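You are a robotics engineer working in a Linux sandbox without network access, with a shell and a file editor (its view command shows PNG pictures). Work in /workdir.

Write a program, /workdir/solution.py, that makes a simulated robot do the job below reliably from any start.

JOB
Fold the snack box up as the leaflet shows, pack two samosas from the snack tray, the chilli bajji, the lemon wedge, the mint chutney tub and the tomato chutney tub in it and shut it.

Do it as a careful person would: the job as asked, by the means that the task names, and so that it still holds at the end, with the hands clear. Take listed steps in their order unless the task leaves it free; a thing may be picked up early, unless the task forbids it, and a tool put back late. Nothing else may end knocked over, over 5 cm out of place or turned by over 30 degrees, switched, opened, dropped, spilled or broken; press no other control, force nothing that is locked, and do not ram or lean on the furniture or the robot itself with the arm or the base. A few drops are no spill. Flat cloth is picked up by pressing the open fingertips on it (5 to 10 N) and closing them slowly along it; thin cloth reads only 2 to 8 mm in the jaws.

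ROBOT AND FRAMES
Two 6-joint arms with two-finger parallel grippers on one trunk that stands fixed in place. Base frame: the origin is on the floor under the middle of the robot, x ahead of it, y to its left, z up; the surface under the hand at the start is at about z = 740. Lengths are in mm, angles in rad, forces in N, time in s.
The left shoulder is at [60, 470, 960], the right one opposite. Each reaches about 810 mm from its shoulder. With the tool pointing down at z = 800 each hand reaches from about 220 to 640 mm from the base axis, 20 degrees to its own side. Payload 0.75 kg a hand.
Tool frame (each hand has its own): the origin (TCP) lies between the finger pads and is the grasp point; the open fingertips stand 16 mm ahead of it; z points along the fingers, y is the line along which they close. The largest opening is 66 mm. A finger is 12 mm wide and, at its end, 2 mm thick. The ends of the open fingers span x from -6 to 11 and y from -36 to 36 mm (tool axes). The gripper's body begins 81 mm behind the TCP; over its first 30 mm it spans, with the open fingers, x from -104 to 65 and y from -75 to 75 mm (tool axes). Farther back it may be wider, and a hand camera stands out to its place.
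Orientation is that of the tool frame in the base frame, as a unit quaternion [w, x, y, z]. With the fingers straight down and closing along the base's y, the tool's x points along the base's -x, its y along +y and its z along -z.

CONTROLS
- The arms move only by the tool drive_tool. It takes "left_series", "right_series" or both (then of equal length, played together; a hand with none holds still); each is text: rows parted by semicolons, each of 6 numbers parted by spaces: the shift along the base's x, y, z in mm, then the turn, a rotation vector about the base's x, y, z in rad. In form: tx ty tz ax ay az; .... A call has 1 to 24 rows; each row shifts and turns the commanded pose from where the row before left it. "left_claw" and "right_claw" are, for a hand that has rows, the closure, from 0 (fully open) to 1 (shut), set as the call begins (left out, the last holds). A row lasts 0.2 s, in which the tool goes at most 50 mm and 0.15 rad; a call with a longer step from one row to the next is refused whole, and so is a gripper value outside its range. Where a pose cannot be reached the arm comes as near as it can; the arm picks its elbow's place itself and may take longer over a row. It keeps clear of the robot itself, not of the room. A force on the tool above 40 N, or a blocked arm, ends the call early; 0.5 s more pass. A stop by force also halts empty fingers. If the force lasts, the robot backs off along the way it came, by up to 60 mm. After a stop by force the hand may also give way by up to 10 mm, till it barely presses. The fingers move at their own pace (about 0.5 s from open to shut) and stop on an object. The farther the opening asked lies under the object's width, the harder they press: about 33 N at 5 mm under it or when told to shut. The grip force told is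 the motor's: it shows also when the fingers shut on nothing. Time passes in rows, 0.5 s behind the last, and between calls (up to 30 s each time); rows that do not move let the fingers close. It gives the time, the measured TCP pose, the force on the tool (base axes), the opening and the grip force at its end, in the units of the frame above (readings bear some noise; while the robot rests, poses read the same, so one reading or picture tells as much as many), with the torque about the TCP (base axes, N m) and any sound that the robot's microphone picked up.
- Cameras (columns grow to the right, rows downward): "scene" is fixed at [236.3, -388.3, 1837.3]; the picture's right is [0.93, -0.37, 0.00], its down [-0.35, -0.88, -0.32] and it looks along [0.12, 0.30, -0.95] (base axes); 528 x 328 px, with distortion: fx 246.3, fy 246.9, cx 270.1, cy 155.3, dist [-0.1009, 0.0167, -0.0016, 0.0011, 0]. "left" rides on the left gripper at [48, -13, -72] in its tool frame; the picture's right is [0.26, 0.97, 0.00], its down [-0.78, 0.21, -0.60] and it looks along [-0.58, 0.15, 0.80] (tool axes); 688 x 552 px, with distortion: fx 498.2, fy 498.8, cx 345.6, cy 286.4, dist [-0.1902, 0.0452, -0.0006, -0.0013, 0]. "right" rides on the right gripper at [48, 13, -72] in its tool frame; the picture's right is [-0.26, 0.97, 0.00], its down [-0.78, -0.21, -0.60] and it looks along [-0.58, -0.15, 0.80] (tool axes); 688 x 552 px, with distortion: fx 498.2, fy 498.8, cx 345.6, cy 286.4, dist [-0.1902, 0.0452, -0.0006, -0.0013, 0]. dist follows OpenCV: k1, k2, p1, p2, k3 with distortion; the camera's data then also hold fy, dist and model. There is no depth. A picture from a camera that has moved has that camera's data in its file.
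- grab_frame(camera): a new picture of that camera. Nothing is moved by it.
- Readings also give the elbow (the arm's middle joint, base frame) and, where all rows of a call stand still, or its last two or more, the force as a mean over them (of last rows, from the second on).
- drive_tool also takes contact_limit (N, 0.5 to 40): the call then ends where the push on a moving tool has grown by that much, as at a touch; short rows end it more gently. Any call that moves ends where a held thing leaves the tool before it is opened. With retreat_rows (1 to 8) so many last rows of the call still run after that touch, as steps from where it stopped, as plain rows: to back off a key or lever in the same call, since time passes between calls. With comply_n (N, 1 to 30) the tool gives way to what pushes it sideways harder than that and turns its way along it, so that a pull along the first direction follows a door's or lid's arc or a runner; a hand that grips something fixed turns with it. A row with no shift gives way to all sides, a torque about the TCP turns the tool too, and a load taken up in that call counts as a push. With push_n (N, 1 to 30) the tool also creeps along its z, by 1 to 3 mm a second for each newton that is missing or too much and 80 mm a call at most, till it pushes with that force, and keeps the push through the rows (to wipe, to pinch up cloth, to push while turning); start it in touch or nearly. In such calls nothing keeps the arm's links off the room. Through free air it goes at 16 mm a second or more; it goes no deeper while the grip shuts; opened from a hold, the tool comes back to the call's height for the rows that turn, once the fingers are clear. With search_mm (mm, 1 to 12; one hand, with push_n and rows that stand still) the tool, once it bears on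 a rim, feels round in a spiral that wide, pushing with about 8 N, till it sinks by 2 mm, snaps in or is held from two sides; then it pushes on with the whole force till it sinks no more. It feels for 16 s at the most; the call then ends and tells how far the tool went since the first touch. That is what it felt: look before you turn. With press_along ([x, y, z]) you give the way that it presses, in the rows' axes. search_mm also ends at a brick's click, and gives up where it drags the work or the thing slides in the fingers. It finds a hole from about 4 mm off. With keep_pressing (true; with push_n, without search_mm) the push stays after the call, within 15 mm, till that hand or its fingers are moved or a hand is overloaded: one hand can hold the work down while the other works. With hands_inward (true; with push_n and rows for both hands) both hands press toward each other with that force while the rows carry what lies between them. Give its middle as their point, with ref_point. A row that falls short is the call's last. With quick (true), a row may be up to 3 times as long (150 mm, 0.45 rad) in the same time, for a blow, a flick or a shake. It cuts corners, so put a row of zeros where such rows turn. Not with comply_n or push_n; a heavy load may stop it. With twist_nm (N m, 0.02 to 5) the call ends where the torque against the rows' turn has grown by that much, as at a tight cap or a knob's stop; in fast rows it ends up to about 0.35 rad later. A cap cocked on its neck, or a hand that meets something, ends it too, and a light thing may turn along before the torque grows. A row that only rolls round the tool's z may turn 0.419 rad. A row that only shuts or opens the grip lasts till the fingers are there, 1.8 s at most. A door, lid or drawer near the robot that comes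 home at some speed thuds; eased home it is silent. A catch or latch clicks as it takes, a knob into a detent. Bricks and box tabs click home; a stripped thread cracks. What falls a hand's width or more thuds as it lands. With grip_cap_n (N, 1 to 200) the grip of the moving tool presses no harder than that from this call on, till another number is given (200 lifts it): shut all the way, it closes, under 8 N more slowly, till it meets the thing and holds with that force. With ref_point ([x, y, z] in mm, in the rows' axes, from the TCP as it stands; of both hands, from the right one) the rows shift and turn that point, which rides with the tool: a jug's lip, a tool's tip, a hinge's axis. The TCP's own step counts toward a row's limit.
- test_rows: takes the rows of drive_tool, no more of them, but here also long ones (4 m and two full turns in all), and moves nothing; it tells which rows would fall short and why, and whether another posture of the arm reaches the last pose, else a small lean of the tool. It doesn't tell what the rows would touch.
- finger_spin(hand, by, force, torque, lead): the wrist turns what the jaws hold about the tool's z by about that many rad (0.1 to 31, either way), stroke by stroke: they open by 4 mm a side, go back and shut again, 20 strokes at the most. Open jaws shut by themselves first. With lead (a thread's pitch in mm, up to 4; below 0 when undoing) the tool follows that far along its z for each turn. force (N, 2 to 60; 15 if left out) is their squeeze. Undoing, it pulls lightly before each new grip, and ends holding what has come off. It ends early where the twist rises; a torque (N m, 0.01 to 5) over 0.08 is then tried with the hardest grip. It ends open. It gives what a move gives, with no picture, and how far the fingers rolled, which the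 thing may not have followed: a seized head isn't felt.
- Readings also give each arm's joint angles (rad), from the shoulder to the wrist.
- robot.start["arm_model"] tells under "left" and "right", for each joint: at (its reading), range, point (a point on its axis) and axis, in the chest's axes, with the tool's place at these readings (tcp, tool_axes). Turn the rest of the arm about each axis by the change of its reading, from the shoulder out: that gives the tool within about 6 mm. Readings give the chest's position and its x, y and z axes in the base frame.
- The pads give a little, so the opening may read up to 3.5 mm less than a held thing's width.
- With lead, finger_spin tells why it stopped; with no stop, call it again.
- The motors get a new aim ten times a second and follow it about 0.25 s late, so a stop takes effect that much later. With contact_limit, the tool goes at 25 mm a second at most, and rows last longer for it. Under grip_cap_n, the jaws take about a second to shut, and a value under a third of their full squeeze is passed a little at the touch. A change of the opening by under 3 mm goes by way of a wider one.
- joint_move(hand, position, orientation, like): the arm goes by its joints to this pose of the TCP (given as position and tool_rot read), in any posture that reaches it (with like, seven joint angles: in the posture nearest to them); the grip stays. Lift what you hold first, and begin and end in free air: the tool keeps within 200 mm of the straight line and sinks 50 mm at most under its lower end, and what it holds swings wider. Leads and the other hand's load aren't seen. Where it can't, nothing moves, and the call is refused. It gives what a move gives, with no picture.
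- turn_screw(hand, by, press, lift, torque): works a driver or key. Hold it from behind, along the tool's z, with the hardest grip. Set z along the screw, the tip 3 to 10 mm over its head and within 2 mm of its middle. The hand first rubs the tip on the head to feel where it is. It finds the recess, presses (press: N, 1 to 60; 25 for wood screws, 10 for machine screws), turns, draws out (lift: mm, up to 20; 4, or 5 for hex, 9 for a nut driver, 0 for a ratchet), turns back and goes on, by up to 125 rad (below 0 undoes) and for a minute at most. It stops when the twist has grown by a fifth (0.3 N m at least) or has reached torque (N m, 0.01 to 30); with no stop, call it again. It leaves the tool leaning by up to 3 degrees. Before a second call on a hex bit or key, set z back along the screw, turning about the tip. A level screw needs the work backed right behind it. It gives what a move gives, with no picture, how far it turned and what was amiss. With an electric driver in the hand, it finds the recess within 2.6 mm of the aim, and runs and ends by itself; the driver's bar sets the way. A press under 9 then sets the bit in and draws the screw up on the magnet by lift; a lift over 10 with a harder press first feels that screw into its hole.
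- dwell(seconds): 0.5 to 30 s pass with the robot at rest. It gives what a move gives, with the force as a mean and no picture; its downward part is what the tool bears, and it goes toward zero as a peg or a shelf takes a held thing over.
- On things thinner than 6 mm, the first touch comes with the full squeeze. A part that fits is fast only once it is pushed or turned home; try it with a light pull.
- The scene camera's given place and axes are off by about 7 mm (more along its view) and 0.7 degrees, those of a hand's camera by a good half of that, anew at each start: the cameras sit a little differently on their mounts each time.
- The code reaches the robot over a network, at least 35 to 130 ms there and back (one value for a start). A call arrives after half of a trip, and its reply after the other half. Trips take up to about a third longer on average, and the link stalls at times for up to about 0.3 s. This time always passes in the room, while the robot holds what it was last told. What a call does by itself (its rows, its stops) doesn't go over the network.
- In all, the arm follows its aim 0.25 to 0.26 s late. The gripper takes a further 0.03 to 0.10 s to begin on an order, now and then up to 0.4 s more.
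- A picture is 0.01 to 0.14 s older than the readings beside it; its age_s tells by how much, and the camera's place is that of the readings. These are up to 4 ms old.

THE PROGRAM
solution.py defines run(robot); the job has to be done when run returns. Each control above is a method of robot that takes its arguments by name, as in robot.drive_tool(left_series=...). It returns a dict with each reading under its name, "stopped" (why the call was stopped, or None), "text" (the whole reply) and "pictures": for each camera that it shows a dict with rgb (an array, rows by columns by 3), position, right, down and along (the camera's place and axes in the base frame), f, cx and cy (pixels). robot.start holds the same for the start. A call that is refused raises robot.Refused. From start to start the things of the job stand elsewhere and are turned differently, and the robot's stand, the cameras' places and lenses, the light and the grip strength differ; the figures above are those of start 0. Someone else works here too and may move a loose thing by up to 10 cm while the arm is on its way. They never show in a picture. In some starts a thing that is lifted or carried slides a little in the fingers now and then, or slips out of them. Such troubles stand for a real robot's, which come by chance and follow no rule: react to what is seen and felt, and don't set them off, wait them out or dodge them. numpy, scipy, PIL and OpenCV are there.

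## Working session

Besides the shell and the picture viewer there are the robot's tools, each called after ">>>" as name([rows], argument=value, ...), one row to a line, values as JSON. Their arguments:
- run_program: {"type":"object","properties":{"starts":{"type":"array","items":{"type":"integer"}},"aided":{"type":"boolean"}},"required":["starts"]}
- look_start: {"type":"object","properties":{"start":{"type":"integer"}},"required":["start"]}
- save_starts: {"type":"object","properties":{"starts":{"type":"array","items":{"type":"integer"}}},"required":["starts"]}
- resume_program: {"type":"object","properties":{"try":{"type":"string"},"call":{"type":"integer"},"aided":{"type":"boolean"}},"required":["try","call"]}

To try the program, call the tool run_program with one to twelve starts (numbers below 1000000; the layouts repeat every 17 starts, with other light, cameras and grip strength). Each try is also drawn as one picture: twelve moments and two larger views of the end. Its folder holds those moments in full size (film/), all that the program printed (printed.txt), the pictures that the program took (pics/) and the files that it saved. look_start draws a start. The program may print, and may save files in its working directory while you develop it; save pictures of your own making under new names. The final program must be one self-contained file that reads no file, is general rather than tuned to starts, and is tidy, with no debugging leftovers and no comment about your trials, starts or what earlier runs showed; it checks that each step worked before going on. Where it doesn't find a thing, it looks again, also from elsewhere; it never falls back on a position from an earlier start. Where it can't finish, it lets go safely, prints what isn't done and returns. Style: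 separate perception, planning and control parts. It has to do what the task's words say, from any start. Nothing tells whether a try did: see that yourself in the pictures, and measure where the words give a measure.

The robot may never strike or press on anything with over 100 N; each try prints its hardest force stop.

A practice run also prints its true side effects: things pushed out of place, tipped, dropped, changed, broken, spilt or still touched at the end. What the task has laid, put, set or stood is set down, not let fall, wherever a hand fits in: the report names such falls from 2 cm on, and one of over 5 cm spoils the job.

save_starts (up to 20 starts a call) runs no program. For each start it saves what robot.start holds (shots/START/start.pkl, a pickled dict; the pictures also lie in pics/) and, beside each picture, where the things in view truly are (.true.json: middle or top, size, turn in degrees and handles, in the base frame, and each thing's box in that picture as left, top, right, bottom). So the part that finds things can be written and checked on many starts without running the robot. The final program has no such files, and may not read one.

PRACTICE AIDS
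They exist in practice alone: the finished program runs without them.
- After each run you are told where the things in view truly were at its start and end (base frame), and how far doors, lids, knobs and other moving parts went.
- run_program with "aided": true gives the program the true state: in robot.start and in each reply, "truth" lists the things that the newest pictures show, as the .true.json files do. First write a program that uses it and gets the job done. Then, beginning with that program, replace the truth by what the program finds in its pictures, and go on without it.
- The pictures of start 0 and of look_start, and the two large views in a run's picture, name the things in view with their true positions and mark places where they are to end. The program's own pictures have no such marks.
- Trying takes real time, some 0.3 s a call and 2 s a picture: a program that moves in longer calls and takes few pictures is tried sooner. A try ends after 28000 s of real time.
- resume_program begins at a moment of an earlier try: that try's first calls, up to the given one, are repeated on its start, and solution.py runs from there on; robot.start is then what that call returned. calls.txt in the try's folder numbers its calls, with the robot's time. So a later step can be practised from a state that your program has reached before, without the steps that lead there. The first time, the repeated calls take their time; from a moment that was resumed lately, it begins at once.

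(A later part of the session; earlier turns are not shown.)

```bash
cd /workdir; ls runs/003_start1/pics | grep png; grep -v "^{" runs/003_start1/printed.txt | cut -c1-400; grep "^{" runs/003_start1/printed.txt | sort -u | grep -E "box|leaf"; python3 -c "
import cv2,numpy as np,glob
f=sorted(glob.glob('runs/003_start1/pics/*.png'))[3:]
a=[cv2.imread(n)[::-1,::-1] for n in f]
cv2.imwrite('v/a.png',np.vstack([np.hstack(a[:2]),np.hstack(a[2:4])]))
cv2.imwrite('v/b.png',np.vstack([np.hstack(a[4:7]),np.hstack(a[7:10]),np.hstack(a[10:13])]))"
```

```text
000_left.png
000_right.png
000_scene.png
002_left.png
004_left.png
007_left.png
009_left.png
011_left.png
014_left.png
016_left.png
018_left.png
021_left.png
023_right.png
025_right.png
028_right.png
030_right.png
032_right.png
033_scene.png
[610, 200, 1000] [607.9, 201.5, 991.1] None
[610, 100, 1000] [607.7, 100.9, 993.6] None
[610, 200, 920] [608.2, 198.7, 902.7] None
[610, 100, 920] [606.7, 102.9, 911.9] None
dict_keys(['stopped', 'text', 'taken', 'truth', 'pictures'])
taken
(430, 200, 880) [429.5, 196.5, 881.7] None
(330, 200, 880) [330.5, 202.9, 873.4] None
(530, 200, 880) [466.6, 196.2, 869.0] None
(450, 130, 950) [383.9, 129.8, 933.8] None
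[350, 450, 1050] [283.9, 449.6, 1051.9] None
(450, -250, 900) [448.3, -251.8, 897.5] None
(450, -150, 900) [450.2, -182.3, 892.9] None
(380, -60, 880) [375.4, -96.6, 870.4] None
(480, -60, 880) [394.4, -86.1, 878.4] None
[350, -450, 1050] [263.6, -484.7, 1051.5] None
{'name': 'leaflet', 'centre': [748.0, 103.0, 873.0], 'size': [420.0, 193.0, 265.0], 'yaw': -94.0, 'tilt': 0, 'foot_top_z': [740.0, 1005.0]}
{'name': 'snack box back wall', 'centre': [472.0, -49.0, 741.0], 'moves': 'turns', 'axis': [-1.0, -0.02, 0.0], 'pivot': [471.0, -25.0, 741.0], 'now': -0.0, 'shut_open': [90.0, 0.0]}
{'name': 'snack box front wall', 'centre': [466.0, 192.0, 741.0], 'moves': 'turns', 'axis': [1.0, 0.02, 0.0], 'pivot': [467.0, 168.0, 741.0], 'now': -0.0, 'shut_open': [90.0, 0.0]}
{'name': 'snack box inner wall', 'centre': [465.0, 246.0, 741.0], 'handles': [[464.0, 262.0, 741.0]], 'moves': 'turns', 'axis': [1.0, 0.02, 0.0], 'pivot': [465.0, 223.0, 741.0], 'now': 0.0, 'shut_open': [90.0, 0.0]}
{'name': 'snack box inside', 'top': [469.0, 70.0, 743.0], 'size': [166.0, 156.0], 'yaw': -179.0}
{'name': 'snack box left back ear', 'centre': [592.0, -46.0, 741.0], 'handles': [[583.0, -66.0, 741.0]], 'moves': 'turns', 'axis': [-1.0, -0.02, 0.0], 'pivot': [592.0, -19.0, 741.0], 'now': 0.0, 'shut_open': [90.0, 0.0]}
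{'name': 'snack box left front ear', 'centre': [586.0, 197.0, 741.0], 'handles': [[576.0, 219.0, 741.0]], 'moves': 'turns', 'axis': [1.0, 0.02, 0.0], 'pivot': [588.0, 168.0, 741.0], 'now': -0.0, 'shut_open': [90.0, 0.0]}
{'name': 'snack box left lid wing', 'centre': [586.0, -165.0, 741.0], 'handles': [[599.0, -176.0, 741.0]], 'moves': 'turns', 'axis': [0.02, -1.0, 0.0], 'pivot': [567.0, -163.0, 741.0], 'now': 0.0, 'shut_open': [90.0, 0.0]}
{'name': 'snack box left side', 'centre': [590.0, 74.0, 741.0], 'moves': 'turns', 'axis': [0.02, -1.0, 0.0], 'pivot': [565.0, 74.0, 741.0], 'now': 0.0, 'shut_open': [90.0, 0.0]}
{'name': 'snack box lid flap', 'centre': [477.0, -276.0, 741.0], 'handles': [[478.0, -288.0, 741.0]], 'moves': 'turns', 'axis': [-1.0, -0.02, 0.0], 'pivot': [477.0, -256.0, 741.0], 'now': 0.0, 'shut_open': [90.0, 0.0]}
{'name': 'snack box lid', 'centre': [475.0, -165.0, 741.0], 'moves': 'turns', 'axis': [-1.0, -0.02, 0.0], 'pivot': [472.0, -73.0, 741.0], 'now': 0.0, 'shut_open': [90.0, 0.0]}
{'name': 'snack box right back ear', 'centre': [351.0, -52.0, 741.0], 'handles': [[356.0, -72.0, 741.0]], 'moves': 'turns', 'axis': [-1.0, -0.02, 0.0], 'pivot': [350.0, -25.0, 741.0], 'now': 0.0, 'shut_open': [90.0, 0.0]}
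{'name': 'snack box right front ear', 'centre': [345.0, 191.0, 741.0], 'handles': [[349.0, 214.0, 741.0]], 'moves': 'turns', 'axis': [1.0, 0.02, 0.0], 'pivot': [345.0, 162.0, 741.0], 'now': -0.0, 'shut_open': [90.0, 0.0]}
{'name': 'snack box right lid wing', 'centre': [364.0, -171.0, 741.0], 'handles': [[351.0, -182.0, 741.0]], 'moves': 'turns', 'axis': [-0.02, 1.0, 0.0], 'pivot': [383.0, -167.0, 741.0], 'now': 0.0, 'shut_open': [90.0, 0.0]}
{'name': 'snack box right side', 'centre': [348.0, 69.0, 741.0], 'moves': 'turns', 'axis': [-0.02, 1.0, 0.0], 'pivot': [372.0, 69.0, 741.0], 'now': 0.0, 'shut_open': [90.0, 0.0]}
{'name': 'snack box wall top', 'centre': [465.0, 220.0, 741.0], 'moves': 'turns', 'axis': [1.0, 0.02, 0.0], 'pivot': [465.0, 216.0, 741.0], 'now': -0.0, 'shut_open': [90.0, 0.0]}
{'name': 'snack box', 'centre': [469.0, 71.0, 741.0], 'size': [193.0, 193.0, 3.0], 'yaw': -179.0, 'tilt': 0, 'foot_top_z': [740.0, 743.0]}
```

View /workdir/v/a.png

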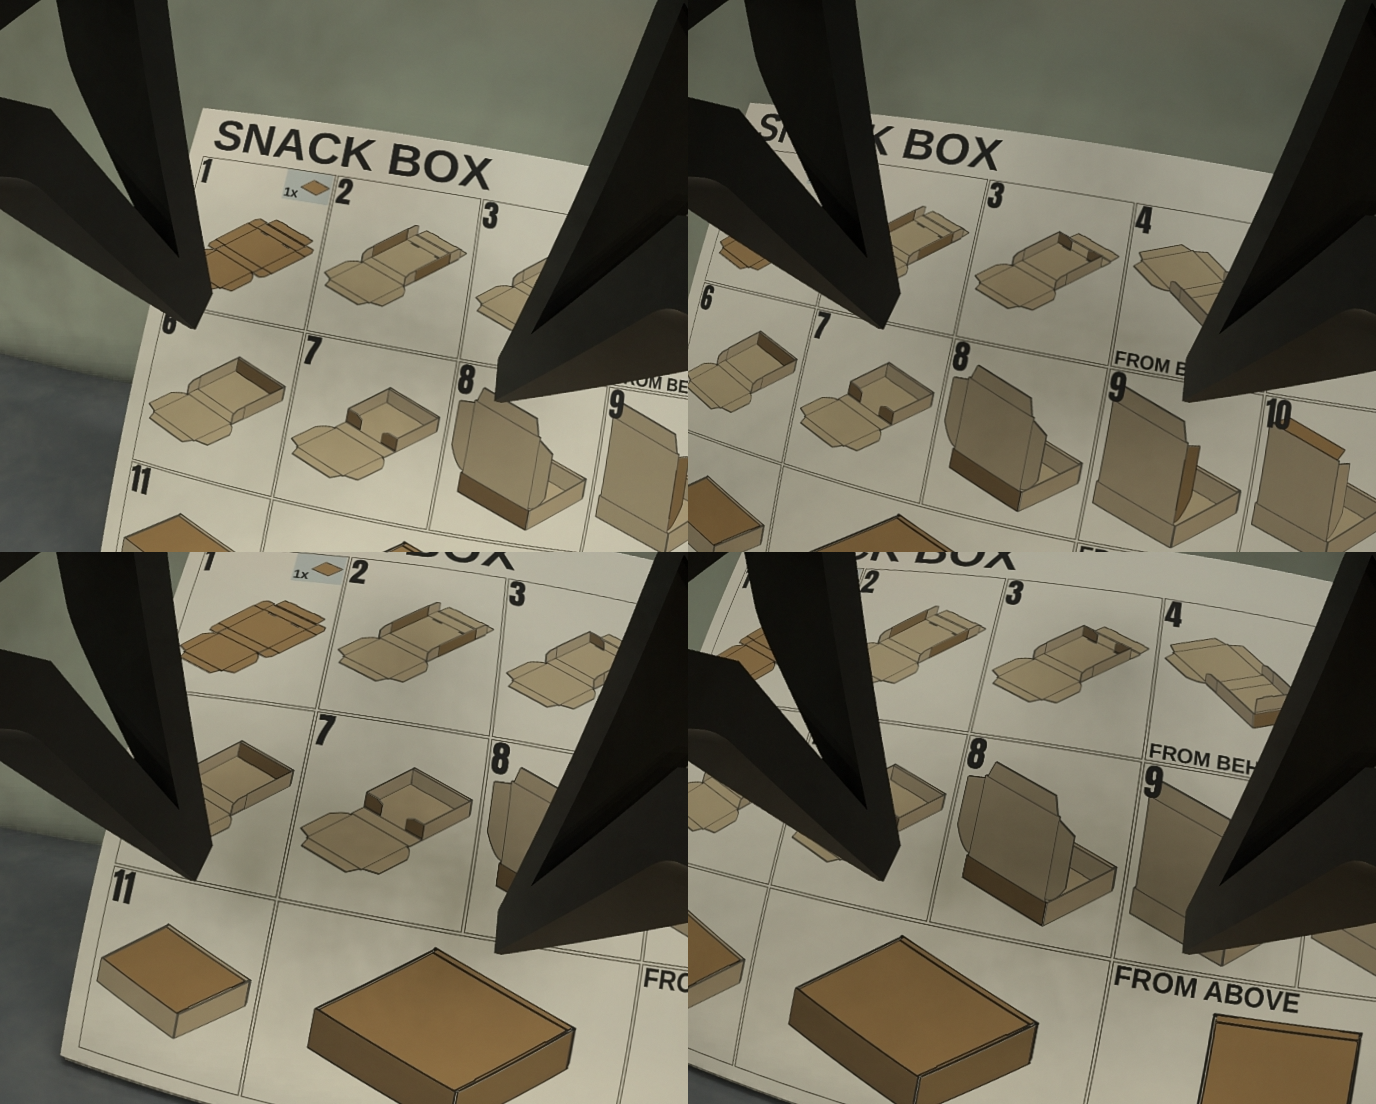

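View /workdir/v/b.png

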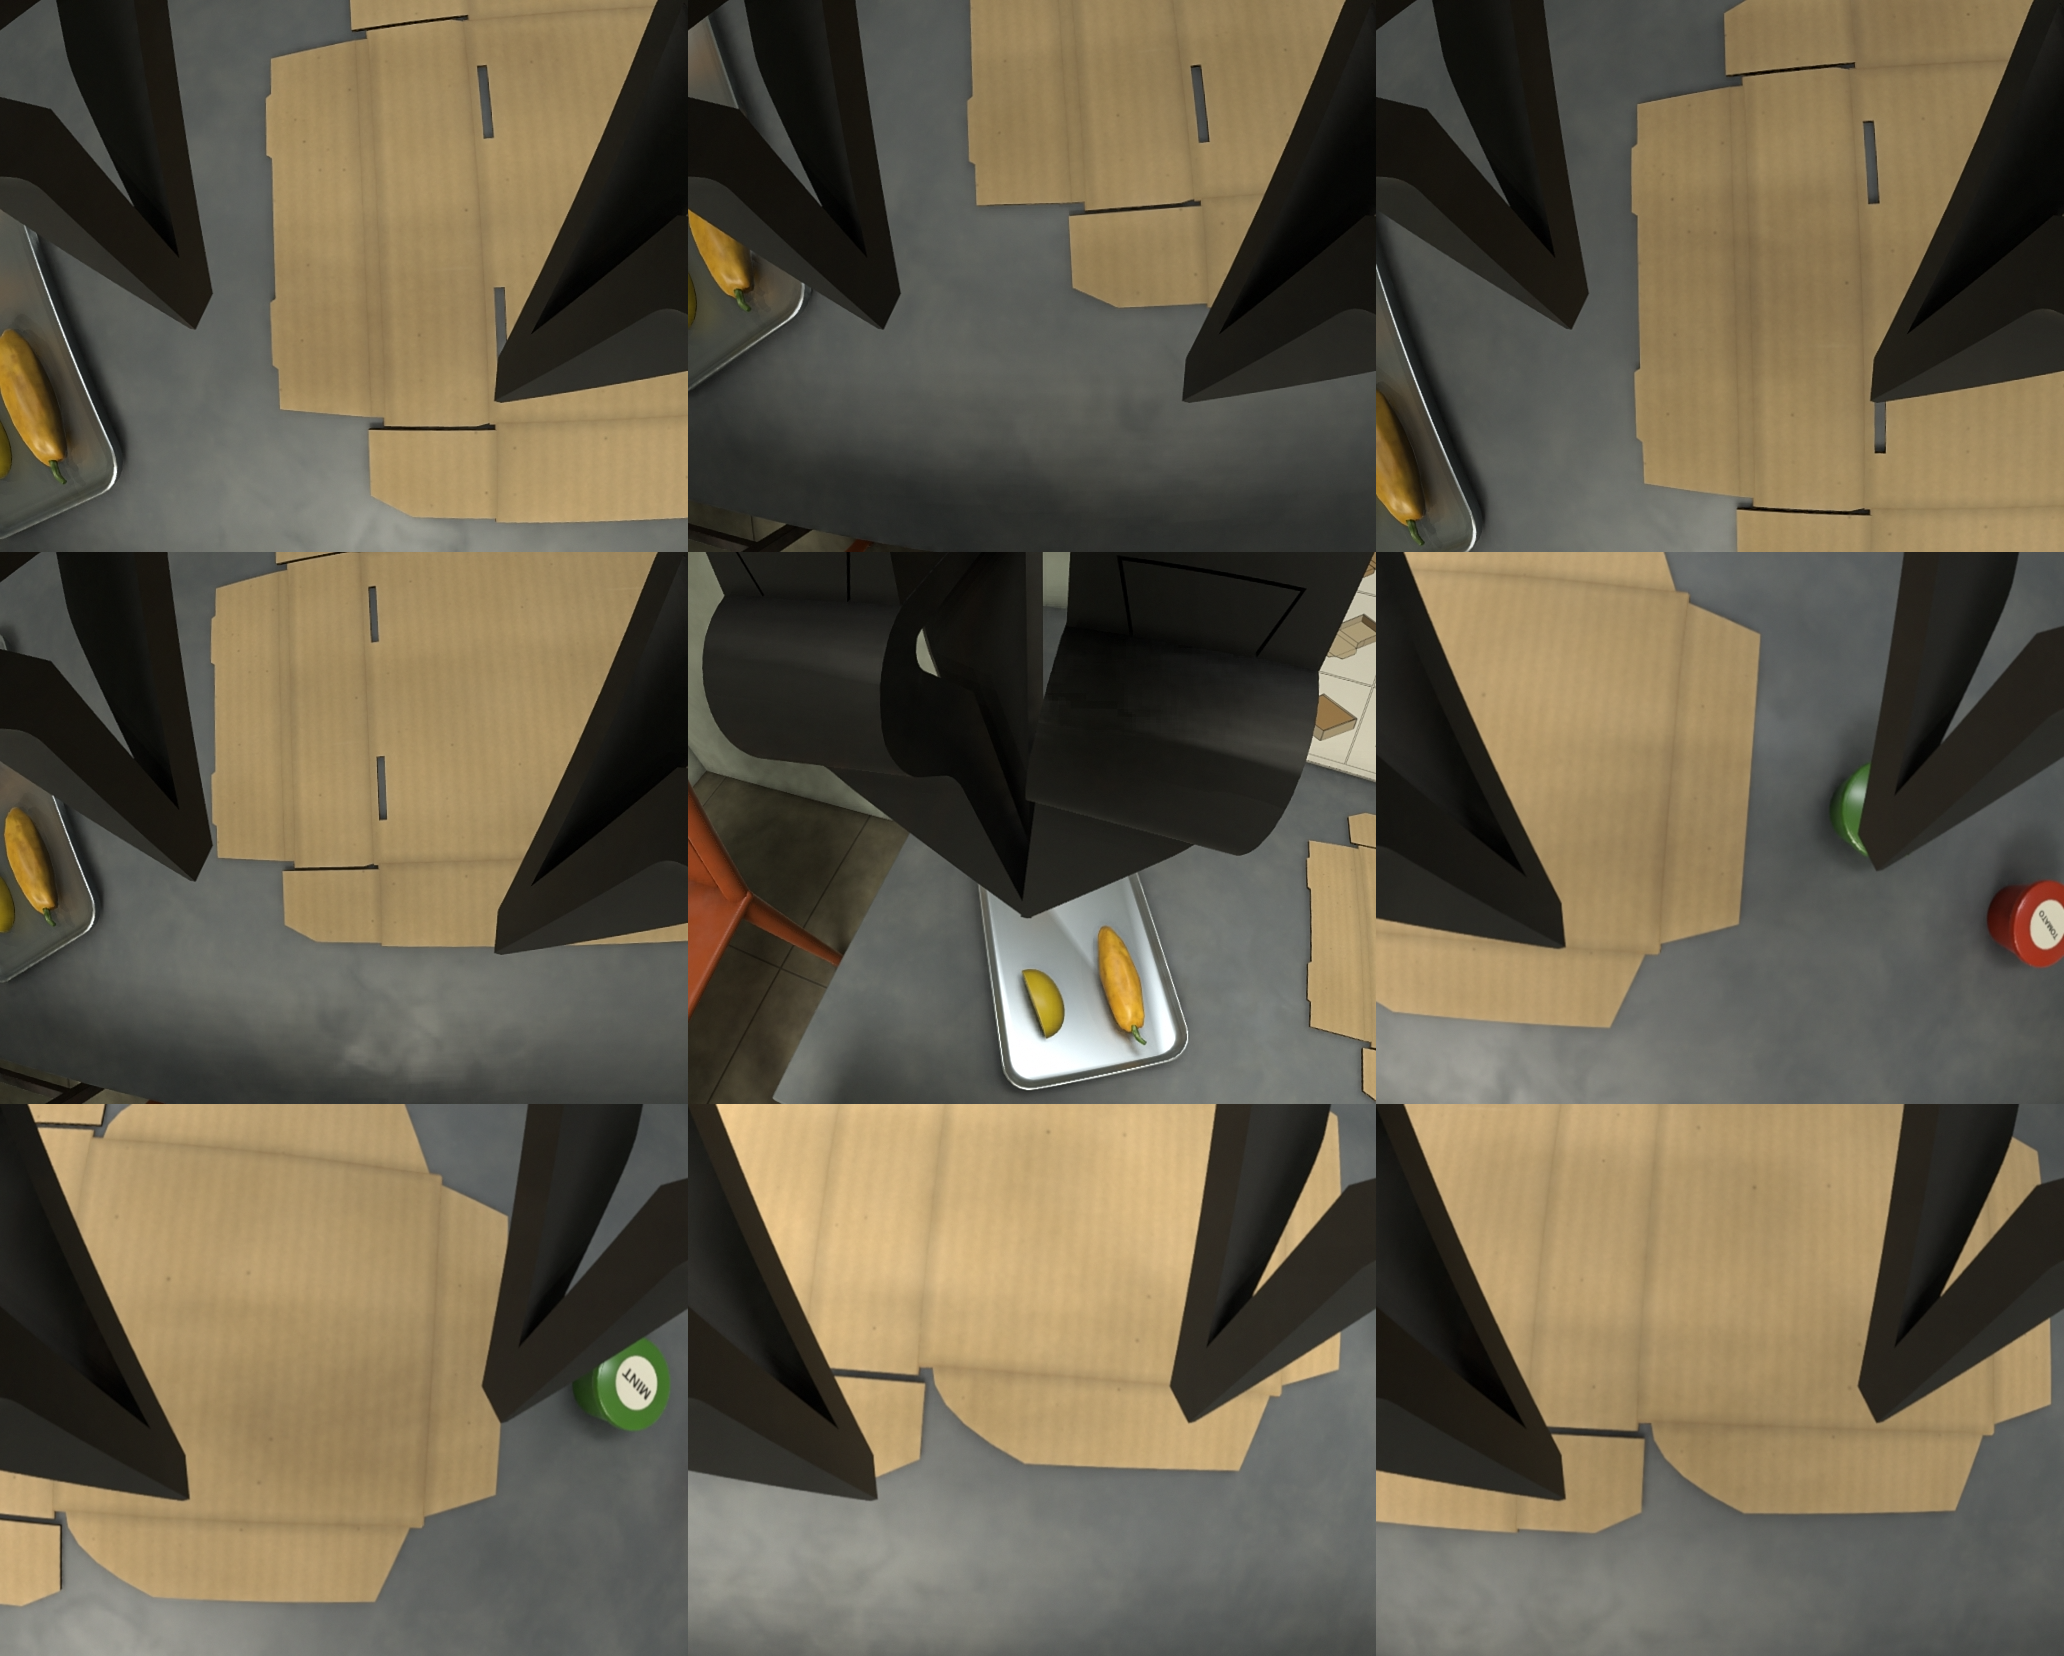

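```bash
cd /workdir; mkdir -p dev; cat > dev/piv.py <<'EOF'
import json,glob,numpy as np,collections
acc=collections.defaultdict(list)
for s in range(17):
    T={}
    for f in glob.glob(f'shots/{s}/pics/*.true.json'):
        for t in json.load(open(f))['things']: T[t['name']]=t
    c=np.array(T['snack box']['centre'][:2]); 
    # refine yaw from far pivots
    num=0;den=0
    a=np.radians(T['snack box']['yaw']-90)
    pts=[np.array(T[n][k][:2]) for n in T for k in('pivot','centre') if n in('snack box inner wall','snack box lid','snack box lid flap','snack box back wall','snack box front wall','snack box wall top')]+[c]
    pts=np.array(pts); m=pts.mean(0); u=np.linalg.svd(pts-m)[2][0]
    if u@[np.cos(a),np.sin(a)]<0:u=-u
    v=np.array([-u[1],u[0]]); c=c-v*((c-m)@v)
    print(s,c.round(1),np.degrees(np.arctan2(u[1],u[0])).round(2), T.get('leaflet',{}).get('centre'),T.get('leaflet',{}).get('yaw'), len(pts))
    for n,t in T.items():
        if 'pivot' in t:
            f=lambda p:[(np.array(p[:2])-c)@u,(np.array(p[:2])-c)@v]
            acc[n].append(f(t['pivot'])+f(t['centre'])+(f(t['handles'][0]) if 'handles' in t else [0,0]))
for n,a in acc.items(): print(n,len(a),np.mean(a,0).round(1),np.std(a,0).max().round(2))
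EOF
python3 dev/piv.py
```

```text
0 [461.2  14.9] 67.49 None None 7
1 [469.1  71. ] 91.47 None None 7
2 [424. -28.] 79.99 None None 5
3 [ 429.1 -191. ] -61.42 None None 7
4 [379.9  -4. ] 84.23 None None 7
5 [437.  62.] 86.38 None None 9
6 [332.2  39. ] 83.77 None None 7
7 [359. -87.] 108.85 None None 9
8 [422.  31.] 86.83 None None 5
9 [361.7 -19.9] 74.57 None None 9
10 [419.3  44. ] 93.87 None None 5
11 [472.3 -16. ] 88.92 None None 9
12 [391.9 -49. ] 89.02 None None 5
13 [437.8 -32. ] 79.03 None None 5
14 [448.3 -47. ] 82.57 None None 7
15 [456.9  21. ] 89.57 None None 7
16 [375.3  76. ] 85.59 None None 9
snack box right back ear 14 [ -93.4  121.2 -120.3  120.5 -141.   116.1] 0.44
snack box right front ear 7 [ 93.2 121.5 122.4 120.9 145.  116.4] 0.51
snack box right side 14 [-1.000e-01  9.660e+01 -1.000e-01  1.209e+02  0.000e+00  0.000e+00] 0.49
snack box right lid wing 11 [-236.6   92.1 -239.7  110.9 -250.6  123.9] 0.55
snack box back wall 15 [-9.67e+01  0.00e+00 -1.21e+02 -1.00e-01  0.00e+00  0.00e+00] 0.4
snack box lid 11 [-1.448e+02  1.000e-01 -2.364e+02  0.000e+00  0.000e+00  0.000e+00] 0.4
snack box inner wall 10 [ 1.515e+02 -1.000e-01  1.749e+02 -0.000e+00  1.907e+02 -0.000e+00] 0.41
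snack box wall top 8 [1.446e+02 1.000e-01 1.481e+02 0.000e+00 0.000e+00 0.000e+00] 0.59
snack box front wall 4 [ 96.9  -0.2 121.   -0.    0.    0. ] 0.39
snack box left front ear 4 [  93.5 -121.   122.7 -120.3  145.3 -110.9] 0.56
snack box left side 9 [-1.000e-01 -9.640e+01 -0.000e+00 -1.205e+02  0.000e+00  0.000e+00] 0.42
snack box left back ear 10 [ -93.3 -121.2 -120.3 -120.4 -141.  -110.7] 0.34
snack box lid flap 3 [-3.279e+02 -0.000e+00 -3.474e+02 -1.000e-01 -3.599e+02  1.000e-01] 0.34
snack box left lid wing 6 [-236.4  -92.1 -239.6 -110.9 -250.5 -124.1] 0.47
```

```bash
cd /workdir; cat > dev/cam.py <<'EOF'
import json,numpy as np,cv2
from scipy.spatial.transform import Rotation as Rot
def loadpic(path):
    j=json.load(open(path+'.json')); j['rgb']=cv2.imread(path+'.png')[:,:,::-1].copy(); return j
def KD(p): return np.array([[p['f'],0,p['cx']],[0,p.get('fy',p['f']),p['cy']],[0,0,1.]]),np.array(p['dist'],float)
def camT(p):
    R=np.array([p['right'],p['down'],p['along']],float).T
    u,_,v=np.linalg.svd(R); T=np.eye(4); T[:3,:3]=u@v; T[:3,3]=p['position']; return T
def proj(p,T,P):
    Q=(np.asarray(P,float)-T[:3,3])@T[:3,:3]
    x=Q[...,0]/Q[...,2]; y=Q[...,1]/Q[...,2]; r2=x*x+y*y
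    k1,k2,p1,p2,k3=p['dist']; s=1+k1*r2+k2*r2*r2+k3*r2**3
    u=(x*s+2*p1*x*y+p2*(r2+2*x*x))*p['f']+p['cx']; v=(y*s+p1*(r2+2*y*y)+2*p2*x*y)*p.get('fy',p['f'])+p['cy']
    return np.stack([u,v],-1)
def boxT(x,y,yaw,z=740):
    T=np.eye(4); T[:3,:3]=Rot.from_euler('z',yaw,degrees=True).as_matrix(); T[:3,3]=[x,y,z]; return T
def rectify(p,T,x0,x1,y0,y1,s,z=3):
    X,Y=np.meshgrid(np.arange(x0,x1,1/s),np.arange(y1,y0,-1/s))
    uv=proj(p,T,np.stack([X,Y,X*0+z],-1)).astype(np.float32)
    return cv2.remap(p['rgb'],uv[...,0],uv[...,1],cv2.INTER_CUBIC)
def grid(im,x0,x1,y0,y1,s,step=10):
    im=im.copy()
    for x in range(int(np.ceil(x0/step))*step,x1,step):
        for y in range(int(np.ceil(y0/step))*step,y1,step):
            cv2.circle(im,(int(round((x-x0)*s)),int(round((y1-y)*s))),1,(0,0,255),-1)
        if x%20==0: cv2.putText(im,str(x),(int((x-x0)*s)-8,12),0,0.35,(255,255,255))
    for y in range(int(np.ceil(y0/20))*20,y1,20): cv2.putText(im,str(y),(0,int((y1-y)*s)+4),0,0.35,(255,255,255))
    return im
EOF
cat > dev/r1.py <<'EOF'
import sys; sys.path.insert(0,'dev')
from cam import *
def pnp(name,obj,img):
    p=loadpic('runs/003_start1/pics/'+name); K,D=KD(p)
    img=np.array([687,551])-np.array(img,float)
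    obj=np.c_[np.array(obj,float),np.full(len(obj),3.)]
    T0=np.linalg.inv(boxT(469.1,71,91.47))@camT(p); Ti=np.linalg.inv(T0)
    ok,r,t=cv2.solvePnP(obj,img,K,D,cv2.Rodrigues(Ti[:3,:3])[0],Ti[:3,3:].copy(),True)
    Ti=np.eye(4);Ti[:3,:3]=cv2.Rodrigues(r)[0];Ti[:3,3]=t.ravel();T=np.linalg.inv(Ti)
    print((proj(p,T,obj)-img).round(1).tolist(),T[:3,3]-T0[:3,3],Rot.from_matrix(T[:3,:3]@T0[:3,:3].T).as_rotvec(degrees=True))
    return p,T
p,T=pnp('011_left',[(96.6,96.6),(96.6,-96.6),(151.5,-96.6),(151.5,96.6),(93.3,145)],[(491,425),(463,19),(353,31),(371,426),(496,521)])
a=grid(rectify(p,T,40,215,-110,155,3.5),40,215,-110,155,3.5)
p,T=pnp('025_right',[(-144.8,96.6),(-144.8,-96.6),(-327.9,-96.6),(-327.9,96.6)],[(54,1511-1104),(93,1137-1104),(441,1175-1104),(422,1527-1104)])
b=grid(rectify(p,T,-380,-110,-110,155,3.5),-380,-110,-110,155,3.5)
cv2.imwrite('v/a.png',np.hstack([b,a])[:,:,::-1])
EOF
python3 dev/r1.py
```

```text
[[1.8, 0.6], [-0.8, -0.2], [0.6, 0.1], [-0.7, 0.1], [-0.9, -0.6]] [  6.59449919 -12.36843324   6.49396312] [ 1.14307183 -1.83909765  1.84035331]
[[-1.8, -2.7], [-4.2, 2.6], [4.1, 3.2], [2.0, -2.8]] [0.5846645  5.26927406 9.58003905] [-0.07418554  1.39340089  2.27305869]
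```

View /workdir/v/a.png

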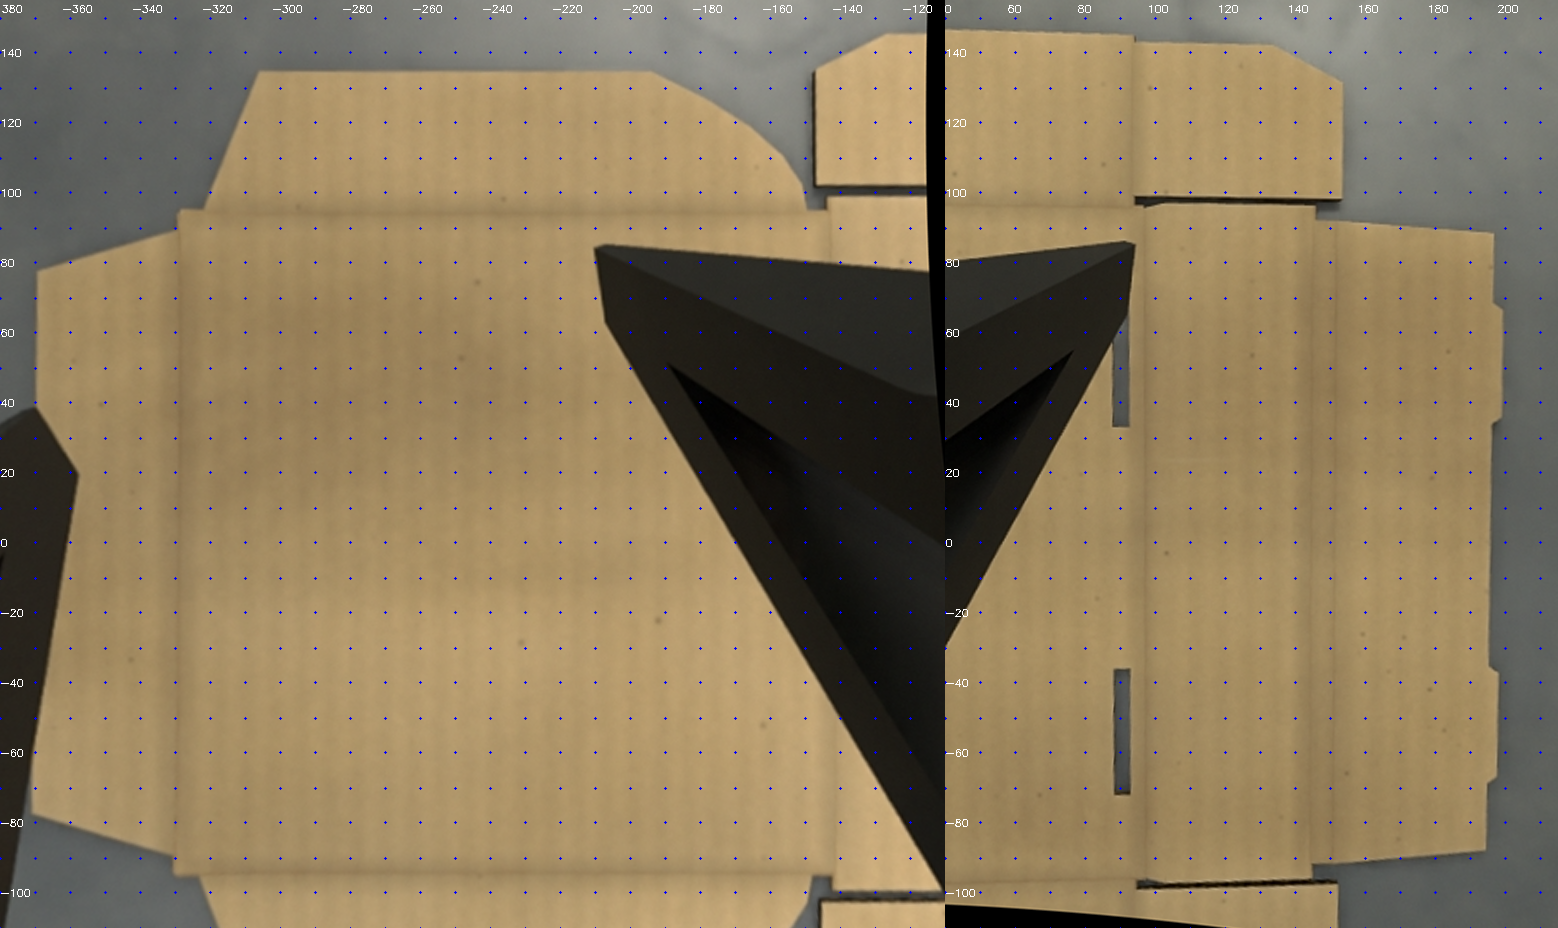

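```bash
cd /workdir; cat > dev/f1.py <<'EOF'
import sys,pickle; sys.path.insert(0,'dev')
from cam import *
def q2R(q): return Rot.from_quat([q[1],q[2],q[3],q[0]]).as_matrix()
ims=[]
for s in range(17):
    d=pickle.load(open(f'shots/{s}/start.pkl','rb'))
    for h in('left','right'):
        p=d['pictures'][h]; T=np.eye(4);T[:3,:3]=q2R(d[h+'_tool_rot']);T[:3,3]=d[h+'_position']
        C=np.linalg.inv(T)@camT(p)
        if h=='left': print(s,C[:3,3].round(1),C[:3,2].round(3),C[:3,0].round(3),p['f'],p['cx'],p['cy'],p['dist'][:2],p['rgb'].shape,d[h+'_gripper_width'], 'scene',d['pictures']['scene']['f'],d['pictures']['scene']['rgb'].shape)
        if s<9 and h=='left':
            im=p['rgb'].copy(); im=(255*(im/255.)**0.6).astype(np.uint8)
            for x in(-6,6):
                for y in(-33,33):
                    cv2.circle(im,tuple(proj(p,C,[x,y,16]).round().astype(int)),3,(255,0,0),-1)
            ims.append(cv2.resize(im,(516,414),interpolation=cv2.INTER_AREA))
cv2.imwrite('v/a.png',np.vstack([np.hstack(ims[i:i+3]) for i in(0,3,6)])[:,:,::-1])
EOF
python3 dev/f1.py
```

```text
0 [ 48.3 -13.2 -72.4] [-0.576  0.153  0.803] [0.258 0.966 0.001] 498.2 345.6 286.4 [-0.1902  0.0452] (552, 688, 3) 65.8 scene 246.3 (328, 528, 3)
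1 [ 48.7 -12.7 -72.3] [-0.578  0.154  0.802] [ 0.255  0.967 -0.001] 498.2 345.6 286.4 [-0.1902  0.0452] (552, 688, 3) 66.0 scene 411.8 (328, 528, 3)
2 [ 48.8 -13.1 -72. ] [-0.578  0.153  0.802] [0.257 0.966 0.   ] 498.2 345.6 286.4 [-0.1902  0.0452] (552, 688, 3) 65.9 scene 386.1 (328, 528, 3)
3 [ 48.7 -13.2 -72.3] [-0.576  0.153  0.803] [ 0.256  0.967 -0.001] 498.2 345.6 286.4 [-0.1902  0.0452] (552, 688, 3) 65.8 scene 312.8 (328, 528, 3)
4 [ 48.4 -12.4 -72.1] [-0.579  0.152  0.801] [0.255 0.967 0.   ] 498.2 345.6 286.4 [-0.1902  0.0452] (552, 688, 3) 66.0 scene 424.3 (328, 528, 3)
5 [ 48.3 -13.  -72.3] [-0.578  0.153  0.801] [0.257 0.967 0.001] 498.2 345.6 286.4 [-0.1902  0.0452] (552, 688, 3) 66.0 scene 424.3 (328, 528, 3)
6 [ 48.  -12.7 -72.3] [-0.579  0.153  0.801] [0.255 0.967 0.   ] 498.2 345.6 286.4 [-0.1902  0.0452] (552, 688, 3) 66.0 scene 332.0 (328, 528, 3)
7 [ 48.7 -13.  -71.9] [-0.577  0.151  0.803] [0.257 0.966 0.003] 498.2 345.6 286.4 [-0.1902  0.0452] (552, 688, 3) 65.9 scene 424.3 (328, 528, 3)
8 [ 48.2 -12.2 -72.2] [-0.578  0.153  0.802] [ 0.256  0.967 -0.001] 498.2 345.6 286.4 [-0.1902  0.0452] (552, 688, 3) 65.9 scene 328.5 (328, 528, 3)
9 [ 48.6 -12.6 -72.3] [-0.578  0.152  0.801] [ 0.255  0.967 -0.   ] 498.2 345.6 286.4 [-0.1902  0.0452] (552, 688, 3) 66.0 scene 396.2 (328, 528, 3)
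10 [ 48.4 -13.  -72.5] [-0.577  0.153  0.802] [ 0.256  0.967 -0.001] 498.2 345.6 286.4 [-0.1902  0.0452] (552, 688, 3) 66.0 scene 424.3 (328, 528, 3)
11 [ 48.5 -12.6 -72.5] [-0.576  0.153  0.803] [0.256 0.967 0.   ] 498.2 345.6 286.4 [-0.1902  0.0452] (552, 688, 3) 65.9 scene 388.3 (328, 528, 3)
12 [ 48.1 -13.1 -72.6] [-0.577  0.151  0.803] [0.255 0.967 0.001] 498.2 345.6 286.4 [-0.1902  0.0452] (552, 688, 3) 66.0 scene 357.4 (328, 528, 3)
13 [ 48.3 -12.1 -72.2] [-0.577  0.153  0.803] [0.257 0.966 0.   ] 498.2 345.6 286.4 [-0.1902  0.0452] (552, 688, 3) 66.0 scene 364.2 (328, 528, 3)
14 [ 48.4 -12.6 -72.4] [-0.578  0.154  0.801] [0.257 0.966 0.   ] 498.2 345.6 286.4 [-0.1902  0.0452] (552, 688, 3) 65.8 scene 424.3 (328, 528, 3)
15 [ 48.7 -12.9 -72.5] [-0.577  0.155  0.802] [ 0.256  0.967 -0.002] 498.2 345.6 286.4 [-0.1902  0.0452] (552, 688, 3) 66.0 scene 420.9 (328, 528, 3)
16 [ 48.7 -12.8 -72. ] [-0.577  0.152  0.803] [0.256 0.967 0.001] 498.2 345.6 286.4 [-0.1902  0.0452] (552, 688, 3) 66.0 scene 424.3 (328, 528, 3)
```

View /workdir/v/a.png

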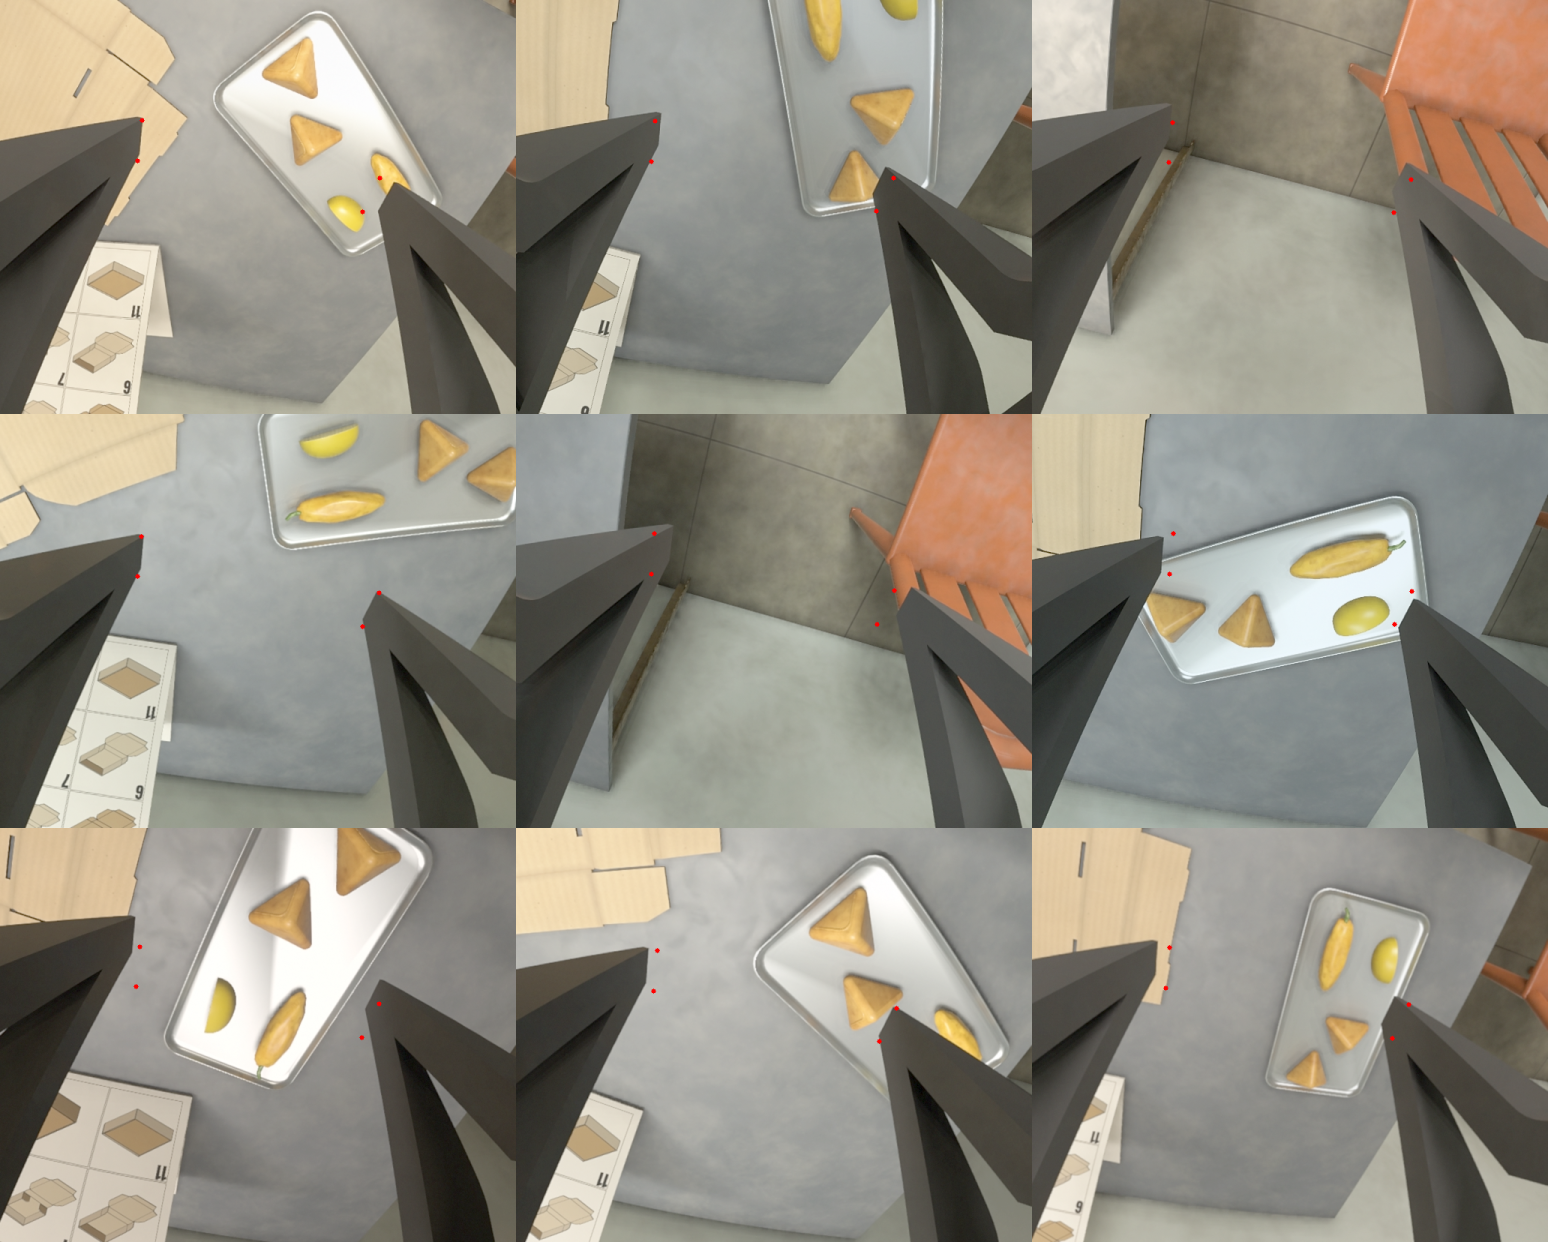

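```bash
cd /workdir; cat > dev/kin.py <<'EOF'
import numpy as np
from scipy.spatial.transform import Rotation as Rot
SIDE={'left':-1,'right':1}
def Rz(a): c,s=np.cos(a),np.sin(a); return np.array([[c,-s,0],[s,c,0],[0,0,1.]])
def Ry(a): c,s=np.cos(a),np.sin(a); return np.array([[c,0,s],[0,1.,0],[-s,0,c]])
def Rx(a): c,s=np.cos(a),np.sin(a); return np.array([[1.,0,0],[0,c,-s],[0,s,c]])
def q2R(q): return Rot.from_quat([q[1],q[2],q[3],q[0]]).as_matrix()
def mk(R,p): T=np.eye(4);T[:3,:3]=R;T[:3,3]=p;return T
def chain(h,q):
    s=SIDE[h]; S=np.array([60,-470.*s,960]); A=Rz(s*q[0]); B=A@Ry(q[1]); E=S+B@[60,0,300.]; C=B@Ry(q[2]); W=E+C[:,2]*300
    D=C@Rz(s*q[3]); F=D@Ry(q[4]); R=F@Rz(s*q[5])
    return mk(R,W+R[:,2]*200),np.array([S,S,E,W,W,W]),np.array([s*A[:,2],A[:,1],A[:,1],s*C[:,2],D[:,1],s*F[:,2]])
def fk(h,q): return chain(h,q)[0]
def ik(h,T,q0=None):
    s=SIDE[h]; S=np.array([60,-470.*s,960]); W=T[:3,3]-200*T[:3,2]-S
    a=np.arctan2(W[1],W[0]); r=np.hypot(W[0],W[1]); d=np.hypot(r,W[2]); L1=np.hypot(60,300); L2=300
    c=(d*d-L1*L1-L2*L2)/(2*L1*L2)
    if abs(c)>1: return None
    b=np.arccos(c); up=np.arctan2(r,W[2])-np.arctan2(L2*np.sin(b),L1+L2*np.cos(b))
    off=np.arctan2(60,300); q2=up-off; q3=b+off
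    M=(Rz(a)@Ry(q2+q3)).T@T[:3,:3]
    q5=np.arccos(np.clip(M[2,2],-1,1)); q4=np.arctan2(M[1,2],M[0,2]); q6=np.arctan2(M[2,1],-M[2,0])
    wrap=lambda x:(x+np.pi)%(2*np.pi)-np.pi
    A=np.array([s*a,q2,q3,s*q4,q5,s*q6]); B=np.array([s*a,q2,q3,wrap(s*q4+np.pi),-q5,wrap(s*q6+np.pi)])
    if q0 is None: return A if abs(A[3])<=abs(B[3]) else B
    return A if np.abs(A-q0).sum()<=np.abs(B-q0).sum() else B
def joints(r,h): return np.delete(np.array(r[h+'_joint angles'],float),2)
def pose(r,h): return mk(q2R(r[h+'_tool_rot']),r[h+'_position'])
DOWN=np.diag([-1.,1,-1])
def ori(heading,lean,roll=0):
    "fingers lean from straight down by `lean` toward `heading`, rolled about their own axis"
    return Rz(np.radians(heading))@Ry(-np.radians(lean))@DOWN@Rz(np.radians(roll))
def diff(A,B): return (A[:3,3]-B[:3,3]),Rot.from_matrix(A[:3,:3]@B[:3,:3].T).as_rotvec(degrees=True)
if __name__=='__main__':
    import pickle
    np.set_printoptions(precision=2,suppress=True)
    for s in range(6):
        d=pickle.load(open(f'shots/{s}/start.pkl','rb'))
        for h in SIDE:
            q=np.delete(d['arm_model'][h]['at'],2); print(*diff(fk(h,q),pose(d,h)),(ik(h,pose(d,h))-q).round(3), fk(h,q)[:3,3]-d['arm_model'][h]['tcp'])
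EOF
python3 dev/kin.py
cat > solution.py <<'EOF'
import sys,pickle,time; sys.path.insert(0,'/workdir/dev')
from kin import *
np.set_printoptions(precision=2,suppress=True,linewidth=200)
def run(robot):
    st=robot.start; log=[]; t0=time.time()
    cmd={h:pose(st,h) for h in SIDE}
    def go(h,T,claw=None,ease=True):
        T0=cmd[h]; d,rv=diff(T,T0); rv=np.radians(rv)
        n=int(max(np.linalg.norm(d)/28,np.linalg.norm(rv)/0.09))+3
        u=np.linspace(0,1,n+1); u=u*u*(3-2*u); w=np.diff(u)
        rows=[' '.join('%.4f'%v for v in np.r_[d*k,rv*k]) for k in w]
        while rows:
            kw={h+'_series':';'.join(rows[:24])}; rows=rows[24:]
            if claw is not None: kw[h+'_claw']=claw
            r=robot.drive_tool(**kw)
        cmd[h]=T
        print(h,T[:3,3],*diff(pose(r,h),T),r[h+'_contact_force'],r['stopped'],round(time.time()-t0,1))
        return r
    def look(h,r):
        g=robot.grab_frame(camera=h)
        log.append(dict(h=h,cmd=cmd[h],r={k:v for k,v in r.items() if k not in('pictures','truth')},pic=g['pictures'][h]))
    rng=np.random.default_rng(int(st['left_position'][0]))
    box=[t for t in (st['truth']['things'] if isinstance(st['truth'],dict) else st['truth']) if t['name']=='snack box'][0]
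    c=np.array(box['centre'])
    for h in('right','left'):
        s=SIDE[h]; home=mk(ori(0,0),[330,-450*s,1000])
        o='left' if h=='right' else 'right'
        go(o,mk(ori(0,0),[330,450*s,1000]))
        n=0
        while n<16:
            tgt=c+[rng.uniform(-100,100),rng.uniform(-250,100) if h=='right' else rng.uniform(-100,170),0]
            hd=np.degrees(np.arctan2(tgt[1]+470*s,tgt[0]-60))
            R=ori(hd+rng.uniform(-45,45),rng.uniform(0,55),rng.uniform(-60,60))
            look_dir=R@np.array([-0.25,0,0.97]); 
            if look_dir[2]>-0.4: continue
            T=mk(R,tgt+look_dir/look_dir[2]*rng.uniform(50,150)); q=ik(h,T)
            if q is None or q[2]<0.55 or q[1]>1.1 or abs(q[4])<0.3 or (R[:,0]*104*-1+T[:3,3]-R[:,2]*81)[0]>650 or T[0,3]>600: continue
            r=go(h,T); look(h,r); n+=1
            if n==16:
                for claw in(0.2,0.4,0.6,0.8,1.0):
                    r=go(h,T,claw); look(h,r)
        go(h,home,0)
    pickle.dump(log,open('log.pkl','wb'))
EOF
```

```text
[ 0.4  -0.35 -0.36] [0.01 0.08 0.03] [ 0. -0.  0. -0. -0. -0.] [  0.3   -0.25 959.74]
[ 0.13  0.49 -0.43] [ 0.05  0.02 -0.02] [ 0. -0.  0. -0.  0. -0.] [  0.13   0.39 959.47]
[ 0.41 -0.15 -0.18] [-0.02 -0.04 -0.09] [-0. -0.  0. -0.  0.  0.] [  0.41  -0.15 959.72]
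[ 0.34  0.08 -0.21] [-0.06  0.04  0.08] [-0. -0.  0.  0.  0. -0.] [  0.34  -0.22 959.89]
[ 0.19  0.4  -0.41] [ 0.07 -0.03 -0.04] [ 0. -0. -0.  0.  0.  0.] [  0.19   0.3  959.69]
[ 0.13  0.36 -0.52] [ 0.06  0.02 -0.02] [ 0. -0. -0. -0.  0. -0.] [  0.23   0.36 959.58]
[ 0.2  -0.41 -0.29] [ 0.01  0.03 -0.05] [-0. -0.  0. -0. -0.  0.] [  0.2   -0.31 959.71]
[ 0.36  0.25 -0.47] [ 0.08 -0.02  0.02] [ 0. -0. -0. -0.  0.  0.] [  0.26   0.35 959.63]
[ 0.3   0.27 -0.29] [ 0.01 -0.03 -0.1 ] [-0. -0.  0. -0.  0.  0.] [  0.2    0.37 959.71]
[ 0.27  0.17 -0.41] [-0.01  0.07  0.02] [ 0. -0.  0. -0. -0.  0.] [  0.17   0.27 959.59]
[ 0.36 -0.13 -0.3 ] [-0.02 -0.02 -0.02] [ 0. -0.  0. -0.  0.  0.] [  0.36  -0.13 959.7 ]
[ 0.02  0.31 -0.63] [ 0.   -0.   -0.01] [-0. -0. -0.  0.  0. -0.] [  0.12   0.31 959.47]
```

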